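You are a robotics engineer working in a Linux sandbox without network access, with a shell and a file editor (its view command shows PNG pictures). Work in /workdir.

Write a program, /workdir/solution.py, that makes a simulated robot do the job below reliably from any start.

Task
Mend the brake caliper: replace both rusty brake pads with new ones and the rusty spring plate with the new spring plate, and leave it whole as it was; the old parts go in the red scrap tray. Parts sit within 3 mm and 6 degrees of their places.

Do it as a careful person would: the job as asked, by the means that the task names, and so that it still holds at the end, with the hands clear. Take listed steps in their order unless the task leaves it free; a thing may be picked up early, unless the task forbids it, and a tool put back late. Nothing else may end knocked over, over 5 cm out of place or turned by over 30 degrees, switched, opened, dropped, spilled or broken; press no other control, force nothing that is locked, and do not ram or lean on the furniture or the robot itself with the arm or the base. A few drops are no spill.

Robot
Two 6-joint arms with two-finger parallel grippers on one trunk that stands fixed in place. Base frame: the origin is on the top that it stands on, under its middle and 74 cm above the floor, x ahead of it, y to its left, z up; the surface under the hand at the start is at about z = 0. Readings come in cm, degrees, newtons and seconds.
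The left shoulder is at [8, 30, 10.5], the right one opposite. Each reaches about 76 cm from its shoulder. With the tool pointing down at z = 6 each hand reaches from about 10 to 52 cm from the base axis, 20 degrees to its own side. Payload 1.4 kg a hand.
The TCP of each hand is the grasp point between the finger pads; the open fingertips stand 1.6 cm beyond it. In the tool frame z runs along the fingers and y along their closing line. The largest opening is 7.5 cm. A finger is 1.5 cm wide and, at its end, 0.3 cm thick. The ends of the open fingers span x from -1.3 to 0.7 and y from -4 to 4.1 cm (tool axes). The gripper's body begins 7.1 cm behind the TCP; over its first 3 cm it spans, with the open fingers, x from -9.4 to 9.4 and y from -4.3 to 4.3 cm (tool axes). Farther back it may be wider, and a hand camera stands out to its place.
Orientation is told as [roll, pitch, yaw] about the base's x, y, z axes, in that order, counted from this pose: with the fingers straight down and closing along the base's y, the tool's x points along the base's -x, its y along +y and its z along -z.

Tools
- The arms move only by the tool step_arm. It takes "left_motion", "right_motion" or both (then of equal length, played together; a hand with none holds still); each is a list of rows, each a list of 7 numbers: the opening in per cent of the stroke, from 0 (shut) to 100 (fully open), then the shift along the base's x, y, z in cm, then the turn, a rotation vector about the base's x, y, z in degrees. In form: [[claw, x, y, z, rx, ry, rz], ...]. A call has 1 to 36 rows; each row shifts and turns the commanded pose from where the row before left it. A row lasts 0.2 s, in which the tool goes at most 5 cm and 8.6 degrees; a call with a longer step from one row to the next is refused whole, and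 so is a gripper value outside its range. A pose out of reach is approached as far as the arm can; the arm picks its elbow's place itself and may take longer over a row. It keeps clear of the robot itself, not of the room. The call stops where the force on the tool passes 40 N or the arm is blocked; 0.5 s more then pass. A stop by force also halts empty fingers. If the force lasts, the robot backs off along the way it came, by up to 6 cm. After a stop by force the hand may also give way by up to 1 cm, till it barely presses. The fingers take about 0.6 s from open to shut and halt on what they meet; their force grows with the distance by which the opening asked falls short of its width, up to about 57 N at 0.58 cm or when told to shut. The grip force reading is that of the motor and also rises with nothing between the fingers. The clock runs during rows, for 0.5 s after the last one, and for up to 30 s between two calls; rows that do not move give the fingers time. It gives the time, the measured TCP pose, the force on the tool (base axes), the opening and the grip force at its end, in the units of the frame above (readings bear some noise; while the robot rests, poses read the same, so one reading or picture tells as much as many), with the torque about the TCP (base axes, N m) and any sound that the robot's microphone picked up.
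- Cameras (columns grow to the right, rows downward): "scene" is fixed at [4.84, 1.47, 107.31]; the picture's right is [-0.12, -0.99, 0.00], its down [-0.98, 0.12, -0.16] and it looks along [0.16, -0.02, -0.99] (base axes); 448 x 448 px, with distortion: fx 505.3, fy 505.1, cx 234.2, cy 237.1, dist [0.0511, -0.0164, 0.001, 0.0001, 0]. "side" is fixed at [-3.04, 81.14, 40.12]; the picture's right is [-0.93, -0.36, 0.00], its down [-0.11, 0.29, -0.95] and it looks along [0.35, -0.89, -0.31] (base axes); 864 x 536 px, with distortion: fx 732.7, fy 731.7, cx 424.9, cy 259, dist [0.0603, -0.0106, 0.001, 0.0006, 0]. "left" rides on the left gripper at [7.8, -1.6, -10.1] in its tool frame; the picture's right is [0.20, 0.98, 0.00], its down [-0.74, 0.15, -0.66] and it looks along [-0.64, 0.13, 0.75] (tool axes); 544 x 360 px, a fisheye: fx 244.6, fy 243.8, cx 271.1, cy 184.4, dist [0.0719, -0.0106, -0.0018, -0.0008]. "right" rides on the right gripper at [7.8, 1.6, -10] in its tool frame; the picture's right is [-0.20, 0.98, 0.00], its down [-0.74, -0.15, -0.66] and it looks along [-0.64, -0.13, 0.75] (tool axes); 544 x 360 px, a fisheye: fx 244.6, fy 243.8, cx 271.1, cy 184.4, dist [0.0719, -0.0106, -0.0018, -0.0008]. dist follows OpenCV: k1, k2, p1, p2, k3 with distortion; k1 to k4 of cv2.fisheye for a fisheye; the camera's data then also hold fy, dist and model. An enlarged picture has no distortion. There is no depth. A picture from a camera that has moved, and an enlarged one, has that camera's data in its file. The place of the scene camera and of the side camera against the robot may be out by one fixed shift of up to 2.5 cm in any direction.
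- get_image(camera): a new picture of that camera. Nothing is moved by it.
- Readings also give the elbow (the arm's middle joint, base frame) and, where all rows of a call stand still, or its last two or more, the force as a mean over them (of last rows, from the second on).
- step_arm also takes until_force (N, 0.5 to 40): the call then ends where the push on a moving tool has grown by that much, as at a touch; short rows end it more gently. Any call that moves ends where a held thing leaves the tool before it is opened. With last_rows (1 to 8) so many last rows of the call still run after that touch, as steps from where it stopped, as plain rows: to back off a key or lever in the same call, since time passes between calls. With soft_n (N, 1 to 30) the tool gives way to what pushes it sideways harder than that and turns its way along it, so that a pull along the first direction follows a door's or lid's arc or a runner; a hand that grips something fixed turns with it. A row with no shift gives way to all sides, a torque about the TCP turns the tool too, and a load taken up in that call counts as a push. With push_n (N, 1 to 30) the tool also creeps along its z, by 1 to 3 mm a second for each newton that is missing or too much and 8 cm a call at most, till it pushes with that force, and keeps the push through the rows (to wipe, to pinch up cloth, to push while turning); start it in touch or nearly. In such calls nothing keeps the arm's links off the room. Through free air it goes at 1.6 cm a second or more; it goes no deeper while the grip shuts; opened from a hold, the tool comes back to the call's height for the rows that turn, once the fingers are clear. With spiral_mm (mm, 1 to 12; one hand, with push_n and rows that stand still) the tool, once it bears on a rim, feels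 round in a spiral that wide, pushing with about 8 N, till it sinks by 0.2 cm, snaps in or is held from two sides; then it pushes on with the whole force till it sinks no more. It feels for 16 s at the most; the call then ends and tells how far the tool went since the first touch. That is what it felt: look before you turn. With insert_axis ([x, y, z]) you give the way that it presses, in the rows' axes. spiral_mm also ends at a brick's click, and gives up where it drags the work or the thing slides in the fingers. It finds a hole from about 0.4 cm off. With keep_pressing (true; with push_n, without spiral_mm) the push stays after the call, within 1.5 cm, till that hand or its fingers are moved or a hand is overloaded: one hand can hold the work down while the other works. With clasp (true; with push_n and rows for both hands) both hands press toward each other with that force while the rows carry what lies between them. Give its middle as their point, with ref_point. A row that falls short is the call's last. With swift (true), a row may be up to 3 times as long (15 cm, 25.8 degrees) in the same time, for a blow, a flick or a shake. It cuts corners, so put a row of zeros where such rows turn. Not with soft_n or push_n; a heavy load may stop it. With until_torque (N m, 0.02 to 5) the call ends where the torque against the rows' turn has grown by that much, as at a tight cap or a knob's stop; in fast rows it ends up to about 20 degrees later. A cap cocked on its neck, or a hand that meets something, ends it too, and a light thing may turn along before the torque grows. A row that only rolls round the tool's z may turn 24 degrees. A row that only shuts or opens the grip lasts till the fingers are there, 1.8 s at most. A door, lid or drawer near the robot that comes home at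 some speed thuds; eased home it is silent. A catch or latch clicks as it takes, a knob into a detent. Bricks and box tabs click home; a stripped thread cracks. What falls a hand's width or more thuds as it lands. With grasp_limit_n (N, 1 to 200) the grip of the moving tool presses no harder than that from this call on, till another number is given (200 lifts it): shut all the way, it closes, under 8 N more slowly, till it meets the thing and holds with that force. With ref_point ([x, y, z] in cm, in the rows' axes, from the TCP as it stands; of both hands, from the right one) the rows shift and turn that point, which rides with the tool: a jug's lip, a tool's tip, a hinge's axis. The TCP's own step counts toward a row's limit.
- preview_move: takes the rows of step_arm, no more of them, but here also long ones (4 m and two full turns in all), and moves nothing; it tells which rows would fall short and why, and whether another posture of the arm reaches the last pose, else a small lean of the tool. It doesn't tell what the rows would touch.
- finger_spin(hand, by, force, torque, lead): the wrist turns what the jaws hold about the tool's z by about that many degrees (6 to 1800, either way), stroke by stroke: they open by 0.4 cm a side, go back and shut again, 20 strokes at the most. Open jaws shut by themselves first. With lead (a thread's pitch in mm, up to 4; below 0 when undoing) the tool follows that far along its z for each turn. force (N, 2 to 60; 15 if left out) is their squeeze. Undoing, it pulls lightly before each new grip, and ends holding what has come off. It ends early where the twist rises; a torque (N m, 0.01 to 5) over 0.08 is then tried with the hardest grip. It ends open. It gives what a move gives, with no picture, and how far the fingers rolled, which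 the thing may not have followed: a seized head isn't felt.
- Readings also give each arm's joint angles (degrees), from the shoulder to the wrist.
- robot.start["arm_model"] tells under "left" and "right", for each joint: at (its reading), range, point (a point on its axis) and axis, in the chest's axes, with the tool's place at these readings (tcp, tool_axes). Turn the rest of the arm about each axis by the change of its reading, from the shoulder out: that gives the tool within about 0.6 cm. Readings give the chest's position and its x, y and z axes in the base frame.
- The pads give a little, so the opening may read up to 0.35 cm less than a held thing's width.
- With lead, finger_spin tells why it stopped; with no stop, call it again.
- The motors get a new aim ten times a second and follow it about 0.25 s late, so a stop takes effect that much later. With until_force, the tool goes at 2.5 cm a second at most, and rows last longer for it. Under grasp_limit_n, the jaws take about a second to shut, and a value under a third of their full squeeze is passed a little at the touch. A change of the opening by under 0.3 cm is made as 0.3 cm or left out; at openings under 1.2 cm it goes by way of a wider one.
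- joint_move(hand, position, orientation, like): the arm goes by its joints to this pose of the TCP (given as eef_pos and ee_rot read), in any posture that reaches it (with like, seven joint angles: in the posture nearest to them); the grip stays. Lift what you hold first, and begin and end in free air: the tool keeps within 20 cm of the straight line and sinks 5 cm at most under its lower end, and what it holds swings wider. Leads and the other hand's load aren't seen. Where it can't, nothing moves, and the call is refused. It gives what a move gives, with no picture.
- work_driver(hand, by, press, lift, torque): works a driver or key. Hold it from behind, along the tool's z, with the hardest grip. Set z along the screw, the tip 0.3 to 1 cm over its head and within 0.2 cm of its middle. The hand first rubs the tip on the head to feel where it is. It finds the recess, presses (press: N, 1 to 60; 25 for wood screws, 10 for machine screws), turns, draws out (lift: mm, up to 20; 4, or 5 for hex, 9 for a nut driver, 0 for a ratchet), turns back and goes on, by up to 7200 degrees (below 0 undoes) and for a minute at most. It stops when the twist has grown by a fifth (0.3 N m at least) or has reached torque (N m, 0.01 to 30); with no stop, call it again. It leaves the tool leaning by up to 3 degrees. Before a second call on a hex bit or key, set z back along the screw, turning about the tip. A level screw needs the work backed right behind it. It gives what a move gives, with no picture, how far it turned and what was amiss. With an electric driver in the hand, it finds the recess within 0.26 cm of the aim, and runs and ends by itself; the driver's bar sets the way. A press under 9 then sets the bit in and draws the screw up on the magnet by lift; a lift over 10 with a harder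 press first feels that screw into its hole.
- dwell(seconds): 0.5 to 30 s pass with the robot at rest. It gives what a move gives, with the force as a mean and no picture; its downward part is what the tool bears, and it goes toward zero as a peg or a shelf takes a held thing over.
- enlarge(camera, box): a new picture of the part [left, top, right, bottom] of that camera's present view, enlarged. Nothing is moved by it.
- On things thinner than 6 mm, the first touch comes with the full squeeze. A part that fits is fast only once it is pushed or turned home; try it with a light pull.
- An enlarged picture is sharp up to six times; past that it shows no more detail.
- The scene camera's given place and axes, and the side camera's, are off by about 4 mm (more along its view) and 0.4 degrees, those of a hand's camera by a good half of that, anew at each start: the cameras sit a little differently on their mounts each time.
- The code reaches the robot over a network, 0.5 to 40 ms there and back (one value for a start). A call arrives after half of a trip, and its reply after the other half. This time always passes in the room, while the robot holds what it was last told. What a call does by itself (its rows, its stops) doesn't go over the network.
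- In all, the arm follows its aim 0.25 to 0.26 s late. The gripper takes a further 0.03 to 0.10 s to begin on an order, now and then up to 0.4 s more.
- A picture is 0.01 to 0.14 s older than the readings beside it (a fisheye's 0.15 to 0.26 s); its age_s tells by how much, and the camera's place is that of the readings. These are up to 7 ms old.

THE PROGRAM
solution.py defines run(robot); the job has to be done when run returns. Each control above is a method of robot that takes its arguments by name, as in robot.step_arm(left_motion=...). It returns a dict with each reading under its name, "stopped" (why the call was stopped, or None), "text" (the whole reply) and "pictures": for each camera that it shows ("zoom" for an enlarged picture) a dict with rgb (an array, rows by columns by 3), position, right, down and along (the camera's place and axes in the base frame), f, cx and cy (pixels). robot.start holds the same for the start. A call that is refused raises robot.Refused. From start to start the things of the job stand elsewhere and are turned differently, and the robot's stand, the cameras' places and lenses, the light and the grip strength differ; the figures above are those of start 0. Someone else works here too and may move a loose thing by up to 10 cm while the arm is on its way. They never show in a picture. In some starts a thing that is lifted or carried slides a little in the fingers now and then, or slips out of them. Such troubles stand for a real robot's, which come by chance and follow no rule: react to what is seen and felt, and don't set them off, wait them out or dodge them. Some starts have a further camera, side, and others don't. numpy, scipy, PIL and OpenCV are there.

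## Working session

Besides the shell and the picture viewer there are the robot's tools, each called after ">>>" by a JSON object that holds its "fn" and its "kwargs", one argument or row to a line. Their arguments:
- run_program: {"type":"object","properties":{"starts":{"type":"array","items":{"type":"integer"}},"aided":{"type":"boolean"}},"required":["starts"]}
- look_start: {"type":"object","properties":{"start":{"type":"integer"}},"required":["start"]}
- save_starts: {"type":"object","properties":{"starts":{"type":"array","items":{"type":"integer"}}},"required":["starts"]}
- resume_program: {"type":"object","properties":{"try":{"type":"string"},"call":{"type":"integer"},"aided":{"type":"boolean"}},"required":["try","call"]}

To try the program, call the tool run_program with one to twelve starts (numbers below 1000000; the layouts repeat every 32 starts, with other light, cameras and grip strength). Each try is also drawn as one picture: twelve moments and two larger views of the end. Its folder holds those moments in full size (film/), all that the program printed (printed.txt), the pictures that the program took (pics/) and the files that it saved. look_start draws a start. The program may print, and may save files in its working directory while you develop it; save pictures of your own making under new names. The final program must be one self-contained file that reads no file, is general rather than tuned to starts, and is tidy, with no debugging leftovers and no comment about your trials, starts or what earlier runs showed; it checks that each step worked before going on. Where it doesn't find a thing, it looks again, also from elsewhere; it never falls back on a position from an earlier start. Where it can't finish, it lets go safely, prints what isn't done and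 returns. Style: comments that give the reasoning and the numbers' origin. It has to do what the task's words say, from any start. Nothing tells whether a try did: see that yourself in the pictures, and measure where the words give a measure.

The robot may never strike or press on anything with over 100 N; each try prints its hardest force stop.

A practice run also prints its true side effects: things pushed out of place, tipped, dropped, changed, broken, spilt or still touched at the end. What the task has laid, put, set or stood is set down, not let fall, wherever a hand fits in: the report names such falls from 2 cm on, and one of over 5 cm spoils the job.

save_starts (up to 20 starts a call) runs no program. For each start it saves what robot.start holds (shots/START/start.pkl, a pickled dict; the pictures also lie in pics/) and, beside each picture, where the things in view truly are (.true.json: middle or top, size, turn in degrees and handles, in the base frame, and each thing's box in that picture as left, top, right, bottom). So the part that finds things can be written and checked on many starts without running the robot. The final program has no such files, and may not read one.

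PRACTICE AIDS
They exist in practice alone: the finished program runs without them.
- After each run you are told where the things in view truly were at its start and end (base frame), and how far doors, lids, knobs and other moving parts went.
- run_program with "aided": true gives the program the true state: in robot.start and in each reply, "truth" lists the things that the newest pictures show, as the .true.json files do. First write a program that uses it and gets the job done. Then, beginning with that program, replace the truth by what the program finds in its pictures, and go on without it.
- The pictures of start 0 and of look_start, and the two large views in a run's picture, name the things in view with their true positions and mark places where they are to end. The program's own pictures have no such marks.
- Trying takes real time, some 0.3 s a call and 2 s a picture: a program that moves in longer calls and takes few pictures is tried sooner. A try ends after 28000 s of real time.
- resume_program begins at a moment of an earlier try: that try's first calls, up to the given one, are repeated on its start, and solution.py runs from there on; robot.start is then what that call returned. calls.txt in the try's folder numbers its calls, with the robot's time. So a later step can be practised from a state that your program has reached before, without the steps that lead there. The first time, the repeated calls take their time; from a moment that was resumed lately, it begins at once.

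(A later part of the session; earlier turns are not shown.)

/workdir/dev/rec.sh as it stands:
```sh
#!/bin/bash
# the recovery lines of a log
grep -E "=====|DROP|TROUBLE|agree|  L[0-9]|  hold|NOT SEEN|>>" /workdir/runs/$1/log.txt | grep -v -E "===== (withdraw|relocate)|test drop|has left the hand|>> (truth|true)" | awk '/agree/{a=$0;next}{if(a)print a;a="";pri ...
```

```bash
cd /workdir && dev/rec.sh 027_start28 | head -75; dev/rec.sh 027_start5 | head -60; grep -n -e "->" runs/027_start5/log.txt
```

```text
===== seek caliper #4 7s
===== calibrate #8 27s
===== seek tray pad holder new spring plate #42 87s
===== remove_pin pin #62 131s
   >> heard: pop
  DROP pin #81
  L026_PIN close [27.41 -4.49  8.65] 3 truth [([29.5, -1.3, 1.3], 132.0, 97), ([35.3, 6.1, 8.4], -90.0, 90)]
     agree 3 0.57 [29.15 -1.36  1.37] up [-0.14  0.29 -0.95]
===== remove_pin pin #94 167s
===== pick pin  #94 167s
  hold makeshift 1.26 tip [ 1.1  0.  -0.5] dir [ 0.  0. -1.] world dir [ 0.1   0.1  -0.99] x [0.69 0.71 0.14] 1s
===== lay_down  #109 182s
===== remove_pin pin #120 196s
   >> heard: pop
===== lay_down  #144 223s
  DROP pin #144
  L034_PIN close [43.43 30.78 12.65] 3 truth [([15.5, 3.1, 0.5], -161.0, 88), ([32.2, 22.8, 0.5], -11.0, 87)]
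     agree 5 0.20 [37.03 26.73 20.76] up [-0.67  0.15  0.73]
  L035_PIN wide [43.43 30.78 12.65] 3 truth [([15.5, 3.1, 0.5], -161.0, 88), ([32.2, 22.8, 0.5], -11.0, 87)]
  L036_PIN close [60.24 51.28  5.6 ] 3 truth [([15.5, 3.1, 0.5], -161.0, 88), ([32.2, 22.8, 0.5], -11.0, 87)]
     agree 1 0.15 [64.64 48.15  1.45] up [-0.13 -0.03  0.99]
  L037_PIN close [44.91  7.59  1.22] 3 truth [([15.5, 3.1, 0.5], -161.0, 88), ([32.2, 22.8, 0.5], -11.0, 87)]
     agree 2 0.24 [44.67 -3.08  0.18] up [ 0.04 -0.2   0.98]
  L039_PIN close [69.47 35.83  1.52] 3 truth [([15.5, 3.1, 0.5], -161.0, 88), ([32.2, 22.8, 0.5], -11.0, 87)]
     agree 5 0.18 [66.89 45.29  1.92] up [ 0.35  0.4  -0.85]
  L040_PIN close [ 5.  48.5] 1 truth [([15.5, 3.1, 0.5], -161.0, 88), ([32.2, 22.8, 0.5], -11.0, 87)]
  L042_PIN close [65.91 48.22  1.7 ] 3 truth [([15.5, 3.1, 0.5], -161.0, 88), ([32.2, 22.8, 0.5], -11.0, 87)]
     agree 7 0.13 [64.41 47.97  2.07] up [-0.12  0.77 -0.62]
  L044_PIN close [31.5 21. ] 3 truth [([15.5, 3.1, 0.5], -161.0, 88), ([32.2, 22.8, 0.5], -11.0, 87)]
     agree 1 0.47 [31.73 22.9   0.68] up [ 0.01 -0.07  1.  ]
===== remove_pin pin #220 355s
===== pick pin  #220 355s
  hold makeshift 1.26 tip [ 1.23  0.   -0.48] dir [ 0.26  0.   -0.97] world dir [-0.   -0.27 -0.96] x [ 0.    0.96 -0.27] 1s
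===== lay_down  #233 368s
===== scrap rusty spring plate #244 385s
  DROP rusty spring plate #262
   >> heard: thud
  L054_OLD_SPRING close [ 28.98 -16.64   6.6 ] 3 truth [([30.2, -22.1, 2.1], -64.0, 0)]
     agree 1 0.63 [ 29.84 -22.23   2.06] up [-0.01 -0.    1.  ]
===== scrap rusty spring plate #276 424s
===== scrap rusty pad #276 424s
  DROP rusty pad #296
   >> heard: thud
  L058_OLD_PAD close [ 40.28 -31.01  16.62] 3 truth [([40.4, -31.3, 2.6], -88.0, 69), ([31.5, 8.8, 7.2], 90.0, 0)]
     agree 7 0.42 [ 40.07 -31.46   2.02] up [ 0.97 -0.03  0.26]
===== scrap rusty pad #310 464s
===== scrap rusty pad #310 464s
  DROP rusty pad #330
  L062_OLD_PAD close [ 41.73 -21.28  12.3 ] 3 truth [([40.4, -31.3, 2.6], -88.0, 69), ([43.1, -19.7, 6.2], 1.0, 20)]
     agree 5 0.27 [ 43.49 -19.34   6.38] up [ 0.1  -0.35  0.93]
  L064_OLD_PAD wide [ 41.73 -21.28  12.3 ] 3 truth [([40.4, -31.3, 2.6], -88.0, 69), ([43.1, -19.7, 6.2], 1.0, 20)]
  L067_OLD_PAD close [ 40.03 -31.16   1.97] 3 truth [([40.4, -31.3, 2.6], -88.0, 69), ([43.1, -19.7, 6.2], 1.0, 20)]
     agree 4 0.12 [ 45.41 -20.74   4.15] up [-0.34  0.4  -0.85]
TROUBLE something is in the way @looks,reaches,travel,sail #370
  L069_OLD_PAD close [ 41.73 -21.28  12.3 ] 3 truth [([40.4, -31.3, 2.6], -88.0, 69), ([43.2, -19.7, 6.2], 2.0, 20)]
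     agree 7 0.12 [ 46.13 -21.3    4.47] up [ 0.49 -0.1   0.87]
  L071_OLD_PAD wide [ 41.73 -21.28  12.3 ] 3 truth [([40.4, -31.3, 2.6], -88.0, 69), ([43.2, -19.7, 6.2], 2.0, 20)]
  L073_OLD_PAD close [ 46.98 -22.45   3.31] 3 truth [([40.4, -31.3, 2.6], -88.0, 69), ([43.2, -19.7, 6.2], 2.0, 20)]
     agree 6 0.12 [ 44.29 -21.24   5.67] up [ 0.03 -1.    0.  ]
  L076_OLD_PAD close [ 40.06 -31.93   1.26] 3 truth [([40.4, -31.3, 2.6], -88.0, 69), ([43.2, -19.7, 6.2], 2.0, 20)]
     agree 8 0.16 [ 46.42 -21.68   5.63] up [ 0.38 -0.22  0.9 ]
  L077_OLD_PAD close [75. 35.] 3 truth [([40.4, -31.3, 2.6], -88.0, 69), ([43.2, -19.7, 6.2], 2.0, 20)]
     agree 3 0.25 [77.56 42.69  1.49] up [ 0.98 -0.04  0.19]
TROUBLE something is in the way @looks,reaches,travel,sail #428
  L080_OLD_PAD close [ 41.73 -21.28  12.3 ] 3 truth [([40.4, -31.3, 2.6], -88.0, 69), ([43.2, -19.7, 6.2], 2.0, 20)]
     agree 4 0.12 [ 46.23 -25.11   2.83] up [ 0.9  -0.36 -0.26]
  L082_OLD_PAD wide [ 41.73 -21.28  12.3 ] 3 truth [([40.4, -31.3, 2.6], -88.0, 69), ([43.2, -19.7, 6.2], 2.0, 20)]
  L085_OLD_PAD close [ 40.16 -31.06   2.35] 3 truth [([40.4, -31.3, 2.6], -88.0, 69), ([43.2, -19.7, 6.2], 2.0, 20)]
     agree 1 0.16 [ 44.76 -20.34   5.48] up [-0.04 -0.17  0.98]
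  L086_OLD_PAD close [75. 35.] 3 truth [([40.4, -31.3, 2.6], -88.0, 69), ([43.2, -19.7, 6.2], 2.0, 20)]
     agree 4 0.29 [77.55 31.03  1.82] up [0.96 0.01 0.27]
  L088_OLD_PAD close [73.36  3.82  4.77] 3 truth [([40.4, -31.3, 2.6], -88.0, 69), ([43.2, -19.7, 6.2], 2.0, 20)]
     agree 3 0.19 [74.22 -0.88  5.25] up [0.19 0.19 0.96]
  L089_OLD_PAD close [74. 14.] 3 truth [([40.4, -31.3, 2.6], -88.0, 69), ([43.2, -19.7, 6.2], 2.0, 20)]
     agree 1 0.31 [75.84 20.89  4.38] up [0.42 0.   0.91]
===== seek caliper #4 7s
===== calibrate #8 28s
===== seek tray pad holder new spring plate #42 92s
===== remove_pin pin #63 140s
   >> heard: pop
===== lay_down  #93 167s
  DROP pin #93
  L030_PIN close [37.16  8.56 16.41] 3 truth [([37.8, -5.1, 1.0], -164.0, 94), ([35.3, 6.1, 8.4], -90.0, 90)]
     agree 6 0.19 [25.93  8.53  5.7 ] up [0.65 0.6  0.46]
  L032_PIN wide [37.16  8.56 16.41] 3 truth [([37.8, -5.1, 1.0], -164.0, 94), ([35.3, 6.1, 8.4], -90.0, 90)]
  L033_PIN close [50.1  -9.5   3.76] 2 truth [([37.8, -5.1, 1.0], -164.0, 94), ([35.3, 6.1, 8.4], -90.0, 90)]
     agree 6 0.36 [ 38.54 -11.47   3.64] up [-0.1   0.99  0.14]
===== remove_pin pin #123 213s
===== pick pin  #123 213s
  hold makeshift 0.48 tip [-4.   0.  -0.2] dir [ 0.  0. -1.] world dir [ 0.12 -0.42 -0.9 ] x [-0.99 -0.06 -0.1 ] 3s
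TROUBLE the fingers missed the pin @remove_pin,g,pick,close_on #135
  L036_PIN close [ 38.28 -12.68   3.66] 3 truth [([37.8, -5.1, 1.0], -164.0, 94), ([35.3, 6.1, 8.4], -90.0, 90)]
     agree 3 0.61 [36.92 -5.61  1.2 ] up [-0.06  0.66 -0.75]
===== remove_pin pin #147 247s
===== pick pin  #147 247s
  hold makeshift 0.48 tip [-1.45  0.   -0.19] dir [ 0.26  0.   -0.97] world dir [ 0.04 -0.19 -0.98] x [-0.19  0.96 -0.2 ] 1s
===== lay_down  #166 268s
===== remove_pin pin #176 284s
   >> heard: pop
===== lay_down  #199 313s
  DROP pin #199
   >> heard: thud
  L047_PIN close [38.91 35.77  4.09] 3 truth [([36.6, 41.8, 0.5], -69.0, 88), ([37.8, 35.9, 0.5], -77.0, 87)]
     agree 4 0.61 [37.4  35.5   0.63] up [ 0.04 -0.89 -0.44]
===== remove_pin pin #214 334s
===== scrap rusty spring plate #214 334s
===== seek tray #236 360s
  DROP rusty spring plate #236
5:  -> [('caliper', [30.6, 7.5, 2.2], -90)] [[0.0, 0.0, 0.0], [0.0, 0.0, 0.0]]
31:  -> [('caliper', [30.9, 6.7, 0.0], -91)] [[0.2, -0.8, -2.1], [-0.3, -0.6, -2.1]]
52:  -> [('tray', [33.6, -23.8, 0.0], 180), ('pad holder', [30.4, 25.2, -0.1], -92), ('new spring plate', [15.1, 7.0, -0.0], -13)] [[0.2, -0.8, -2.1], [-0.3, -0.6, -2.1]]
112:  -> [('pin', [35.4, -11.7, 3.3], -176)] [[0.2, -0.8, -2.1], [-0.3, -0.6, -2.1]]
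139:  -> [('pin', [37.5, -8.7, 1.0], -79)] [[0.2, -0.8, -2.1], [-0.3, -0.6, -2.1]]
213:  -> [('pin', [40.5, 36.0, 0.8], 9)] [[0.2, -0.8, -2.1], [-0.3, -0.6, -2.1]]
```

```bash
cd /workdir && wc -l src/*.py dev/*.py && cat dev/mk.sh
```

```text
    96 src/a_geom.py
   110 src/b_cam.py
   113 src/c_shape.py
    93 src/d_parts.py
   136 src/d_things.py
   149 src/e_track.py
    66 src/f_chain.py
   217 src/g_arm.py
   170 src/h_plan.py
    76 src/i_find.py
   122 src/i_hunt.py
   219 src/i_sight.py
   192 src/j_hand.py
   337 src/k_job.py
    36 dev/aid.py
  1435 dev/aided_ok.py
    35 dev/cam.py
     9 dev/cams.py
   135 dev/dbg.py
    26 dev/drop.py
    21 dev/feas.py
    28 dev/fit0.py
    21 dev/fit1.py
    35 dev/fit2.py
    32 dev/fit3.py
    16 dev/fit4.py
    28 dev/fit5.py
    15 dev/fit6.py
    12 dev/fit7.py
    60 dev/kin.py
    29 dev/lib.py
     7 dev/logger.py
    76 dev/mock.py
    40 dev/model0.py
    11 dev/mont.py
    36 dev/pick.py
    14 dev/plot.py
    17 dev/state.py
     2 dev/sub.py
    11 dev/t1.py
     9 dev/t10.py
    14 dev/t11.py
    16 dev/t12.py
    13 dev/t2.py
    13 dev/t3.py
    14 dev/t4.py
    11 dev/t5.py
    17 dev/t6.py
    10 dev/t7.py
    11 dev/t8.py
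     2 dev/t9.py
    10 dev/truths.py
  1853 dev/unaided_025.py
    20 dev/x1.py
    16 dev/x2.py
    39 dev/x3.py
     9 dev/x4.py
    10 dev/x5.py
    36 dev/x_X.py
    27 dev/x_base.py
    16 dev/x_cal.py
    94 dev/x_pin.py
    14 dev/x_play.py
    13 dev/x_steps.py
  6570 total
#!/bin/bash
cd /workdir; cat "$@" > solution.py; python3 -m py_compile solution.py
```

```bash
cd /workdir && cat src/a*.py src/b*.py src/c*.py
```

```text
import collections
import contextlib
import copy
import itertools

import cv2
import numpy as np
from scipy import ndimage
from scipy.spatial import ConvexHull
from scipy.spatial.distance import cdist
from scipy.spatial.transform import Rotation


# ---------------------------------------------------------------------------
# Poses (4 x 4 matrices; cm and degrees)
# ---------------------------------------------------------------------------

DOWN = np.diag([-1.0, 1.0, -1.0])  # the tool's axes at roll = pitch = yaw = 0
CHANCE = np.random.default_rng(0)


def rot(v):
    """The matrix of a rotation vector."""
    return cv2.Rodrigues(np.radians(np.asarray(v, float)))[0]


def rvec(R):
    """The rotation vector of a matrix."""
    return np.degrees(Rotation.from_matrix(R[:3, :3]).as_rotvec())


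def pose(p=(0, 0, 0), R=None):
    T = np.eye(4)
    T[:3, 3] = p
    if R is not None:
        T[:3, :3] = R
    return T


def move(x=0.0, y=0.0, z=0.0):
    return pose((x, y, z))


def turn(x=0.0, y=0.0, z=0.0):
    return pose(R=rot((x, y, z)))


def flat(x, y, yaw, z=0.0):
    return pose((x, y, z), rot((0, 0, yaw)))


def inv(T):
    return pose(-T[:3, :3].T @ T[:3, 3], T[:3, :3].T)


def apply(T, P):
    return np.asarray(P, float) @ T[:3, :3].T + T[:3, 3]


def yaw_of(T):
    return np.degrees(np.arctan2(T[1, 0] - T[0, 1], T[0, 0] + T[1, 1]))


def norm(v):
    return float(np.linalg.norm(v))


def unit(v):
    v = np.asarray(v, float)
    return v / (np.linalg.norm(v, axis=-1, keepdims=True) + 1e-12)


def square(M):
    """The rotation nearest to a matrix of rounded axes."""
    u, _, v = np.linalg.svd(np.asarray(M, float))
    return u @ v


def gap(A, B):
    """Shift and turn (in the frame that both are given in) from pose A to pose B."""
    return np.r_[B[:3, 3] - A[:3, 3], rvec(B[:3, :3] @ A[:3, :3].T)]


def nudge(T, d):
    """Pose T after the shift and turn d, the inverse of gap."""
    return pose(T[:3, 3] + d[:3], rot(d[3:]) @ T[:3, :3])


def twist(d):
    return pose(d[:3], rot(d[3:]))


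def tilt_of(T):
    return np.degrees(np.arccos(np.clip(T[2, 2], -1, 1)))


# ---------------------------------------------------------------------------
# Pictures
# ---------------------------------------------------------------------------

class Picture:
    """A picture with its lens model; T is the camera's pose (x right, y down, z along)."""

    def __init__(self, data):
        self.rgb = np.ascontiguousarray(data["rgb"][..., :3])
        self.h, self.w = self.rgb.shape[:2]
        self.T = pose(data["position"], square(np.array([data["right"], data["down"], data["along"]]).T))
        self.f = np.array([data["f"], data.get("fy", data["f"])], float)
        self.c = np.array([data["cx"], data["cy"]], float)
        self.model = data.get("model")
        self.k = np.array(data.get("dist", [0] * 5), float)
        self._features = {}

    def _fisheye(self, t):
        t2, k = np.minimum(t * t, 2.5), self.k
        return 1 + t2 * (k[0] + t2 * (k[1] + t2 * (k[2] + t2 * k[3])))

    def pixels(self, X):
        """Where points, given in the camera's frame, appear."""
        if self.model == "fisheye":
            r = np.hypot(X[..., 0], X[..., 1]) + 1e-9
            t = np.arctan2(r, X[..., 2])
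            return X[..., :2] * (t * self._fisheye(t) / r)[..., None] * self.f + self.c
        u = X[..., :2] / np.maximum(X[..., 2:], 1e-3)
        if self.model:
            k, x, y = self.k, u[..., :1], u[..., 1:]
            r2 = np.minimum(x * x + y * y, 1.5)
            skew = np.concatenate([2 * k[2] * x * y + k[3] * (r2 + 2 * x * x),
                                   k[2] * (r2 + 2 * y * y) + 2 * k[3] * x * y], -1)
            u = u * (1 + r2 * (k[0] + r2 * (k[1] + r2 * k[4]))) + np.clip(skew, -0.02, 0.02)
        return u * self.f + self.c

    def project(self, P):
        return self.pixels(apply(inv(self.T), P))

    def rays(self, uv):
        """The unit directions, in the camera's frame, in which pixels look."""
        d = (np.asarray(uv, float) - self.c) / self.f
        if self.model == "fisheye":
            r = np.linalg.norm(d, axis=-1, keepdims=True) + 1e-9
            t = r
            for _ in range(7):
                t = r / self._fisheye(t)
            return np.concatenate([d / r * np.sin(t), np.cos(t)], -1)
        u, one = d, np.ones_like(d[..., :1])
        for _ in range(5 if self.model else 0):
            u = u + d - (self.pixels(np.concatenate([u, one], -1)) - self.c) / self.f
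        return unit(np.concatenate([u, one], -1))

    def on_level(self, uv, z):
        """Where the pixels' rays meet the level plane at height z."""
        d = self.rays(uv) @ self.T[:3, :3].T
        return self.T[:3, 3] + d * (z - self.T[2, 3]) / np.minimum(d[..., 2:], -1e-3)

    def inside(self, uv, border=3):
        ok = (uv[..., 0] > border) & (uv[..., 0] < self.w - 1 - border)
        ok &= (uv[..., 1] > border) & (uv[..., 1] < self.h - 1 - border)
        if self.model == "fisheye":  # the image circle ends just inside the picture's width
            ok &= np.linalg.norm(uv - self.c, axis=-1) < 0.48 * self.w
        return ok

    def features(self, blur):
        """Lightness, yellowness and redness; the last two hardly change with the light."""
        if blur not in self._features:
            rgb = cv2.GaussianBlur(self.rgb.astype(np.float32), (0, 0), blur)
            self._features[blur] = tint(rgb)
        return self._features[blur]


def tint(rgb):
    r, g, b = rgb[..., 0], rgb[..., 1], rgb[..., 2]
    mean = (r + g + b) / 3 + 20  # the 20 keeps the grain of dark parts down
    return np.stack([np.log(mean), (0.5 * (r + g) - b) / mean, (r - g) / mean], -1).astype(np.float32)


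def sample(image, uv):
    """Bilinear lookup at an array (n, m, 2) of pixels."""
    uv = np.asarray(uv, np.float32)
    return cv2.remap(image, uv[..., 0], uv[..., 1], cv2.INTER_LINEAR, borderMode=cv2.BORDER_REPLICATE)


def shoot(robot, camera, lens, T, points):
    """A new picture from a camera at pose T; given points, only the part of it around them, enlarged."""
    if points is None:
        return Picture(robot.get_image(camera=camera)["pictures"][camera])
    uv, size = lens.pixels(apply(inv(T), points)), np.array([lens.w, lens.h])
    low, high = np.clip(uv.min(0), 0, size), np.clip(uv.max(0), 0, size)
    side = np.clip((high - low).max() + 20, 100, 300)  # beyond six times, enlarging shows no more
    corner = np.clip((low + high - side) / 2, 0, size - side)
    box = [int(v) for v in (*corner, *(corner + side))]
    return Picture(robot.enlarge(camera=camera, box=box)["pictures"]["zoom"])


class Stand:
    """A camera that is fixed in the room; shift is by how much its place is off, once that is known."""

    def __init__(self, robot, name):
        self.robot, self.name, self.lens = robot, name, Picture(robot.start["pictures"][name])
        self.shift, self.aligned = np.eye(4), False

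    def picture(self, points=None):
        pic = shoot(self.robot, self.name, self.lens, self.shift @ self.lens.T, points)
        pic.T = self.shift @ pic.T
        return pic


# ---------------------------------------------------------------------------
# Shapes: unions of convex solids
# ---------------------------------------------------------------------------

# The materials and their typical colours; GREY is the bench and the robot.
GREY, YELLOW, NAVY, BLUE, RUST, BLACK, STEEL, WOOD, RED = range(9)
TINTS = tint(np.array([(120, 120, 120), (180, 130, 25), (50, 70, 115), (25, 85, 190), (125, 72, 52),
                       (30, 30, 30), (180, 180, 180), (205, 165, 110), (170, 45, 45)], np.float32))


class Shape:
    def __init__(self, solids):
        self.solids = solids
        planes, first, ends, sides, material, corners = [], [], [], [], [], []
        for stuff, points in solids:
            hull = ConvexHull(points)
            eq = hull.equations
            same = (np.abs(eq[:, None] - eq[None]).max(-1) < 1e-5).argmax(1)
            kept, face = np.unique(same, return_inverse=True)
            for i, simplex in enumerate(hull.simplices):
                for k, j in enumerate(hull.neighbors[i]):
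                    if i < j and face[i] != face[j]:
                        ends.append(np.delete(simplex, k) + len(corners))
                        sides.append((face[i] + len(planes), face[j] + len(planes)))
            first.append(len(planes))
            planes.extend(eq[kept])
            material.extend([stuff] * len(kept))
            corners.extend(points)
        self.planes, self.first = np.array(planes, np.float32), np.array(first)
        self.ends, self.sides = np.array(ends, int).reshape(-1, 2), np.array(sides, int).reshape(-1, 2)
        self.material, self.corners = np.array(material), np.array(corners, float)
        self.solid = np.repeat(np.arange(len(first)), np.diff(np.r_[first, len(planes)]))
        self.low, self.high = self.corners.min(0), self.corners.max(0)
        self.middle = (self.low + self.high) / 2
        self.radius = np.linalg.norm(self.corners - self.middle, axis=1).max()

    def outline(self, spacing):
        """Points along all edges, one to a cube of that size; they stand for the shape in clearance tests."""
        a, b = self.corners[self.ends[:, 0]], self.corners[self.ends[:, 1]]
        lines = [np.linspace(p, q, int(2 * norm(q - p) / spacing) + 2) for p, q in zip(a, b)]
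        P = np.vstack([self.corners, *lines])
        return P[np.unique(np.floor(P / spacing), axis=0, return_index=True)[1]]

    def skin(self, count):
        """Points strewn evenly over the outer faces, with their normals and materials."""
        faces = [(points[simplex], plane[:3], stuff) for stuff, points in self.solids for hull in [ConvexHull(points)]
                 for simplex, plane in zip(hull.simplices, hull.equations)]
        corners, normals, stuff = map(np.array, zip(*faces))
        area = np.cumsum(np.linalg.norm(np.cross(corners[:, 1] - corners[:, 0], corners[:, 2] - corners[:, 0]), axis=1))
        k = np.searchsorted(area, (np.arange(count) + 0.5) * area[-1] / count)
        P = np.einsum("nc,ncx->nx", CHANCE.dirichlet((1, 1, 1), count), corners[k])
        outer = self.distance(P + 0.05 * normals[k]) > 0
        return P[outer], normals[k][outer], stuff[k][outer]

    def cast(self, origin, dirs):
        """Distance to the first hit (inf for none) and the plane hit, for rays in the shape's frame."""
        depth, plane = np.full(len(dirs), np.inf), np.zeros(len(dirs), int)
        to = self.middle - origin
        along = dirs @ to
        near = np.flatnonzero((to @ to - along ** 2 < self.radius ** 2) & (along > -self.radius))
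        height = (self.planes[:, :3] @ origin + self.planes[:, 3]).astype(np.float32)
        for i in range(0, len(near), 2000):
            part = near[i:i + 2000]
            rate = self.planes[:, :3] @ dirs[part].T.astype(np.float32)
            rate[np.abs(rate) < 1e-7] = 1e-7
            t = -height[:, None] / rate
            into = np.where(rate < 0, t, -np.inf)
            enter = np.maximum.reduceat(into, self.first)
            leave = np.minimum.reduceat(np.where(rate > 0, t, np.inf), self.first)
            enter[(enter > leave) | (enter < 0)] = np.inf
            solid = enter.argmin(0)
            depth[part] = enter.min(0)
            plane[part] = np.where(self.solid[:, None] == solid, into, -np.inf).argmax(0)
        return depth, plane

    def distance(self, P):
        """A lower bound of the points' distance from the shape; negative inside it."""
        height = self.planes[:, :3] @ P.T + self.planes[:, 3:]
        return np.maximum.reduceat(height, self.first).min(0)


def block(stuff, x, y, z):
    return [(stuff, np.array([(a, b, c) for a in x for b in y for c in z], float))]


def plate(stuff, x, profile):
    """A convex profile of (y, z) points, drawn out along x."""
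    return [(stuff, np.array([(a, b, c) for a in x for b, c in profile], float))]


def bevelled(stuff, x, y, z, bevel):
    """A block with its upper edges cut off."""
    top = block(stuff, (x[0] + bevel, x[1] - bevel), (y[0] + bevel, y[1] - bevel), z[1:])[0][1]
    return [(stuff, np.vstack([block(stuff, x, y, (z[0], z[1] - bevel))[0][1], top]))]


def turned(stuff, rings, y, z, n=20):
    """A body of revolution about a line along x; rings are (x, radius)."""
    a = np.arange(n) * 2 * np.pi / n
    return [(stuff, np.vstack([np.c_[np.full(n, x), y + r * np.cos(a), z + r * np.sin(a)] for x, r in rings]))]


def mirrored(solids, *axes):
    for axis in axes:
        flip = np.where(np.arange(3) == axis, -1, 1)
        solids = solids + [(stuff, points * flip) for stuff, points in solids]
    return solids


def placed(solids, T):
    return [(stuff, apply(T, points)) for stuff, points in solids]
```

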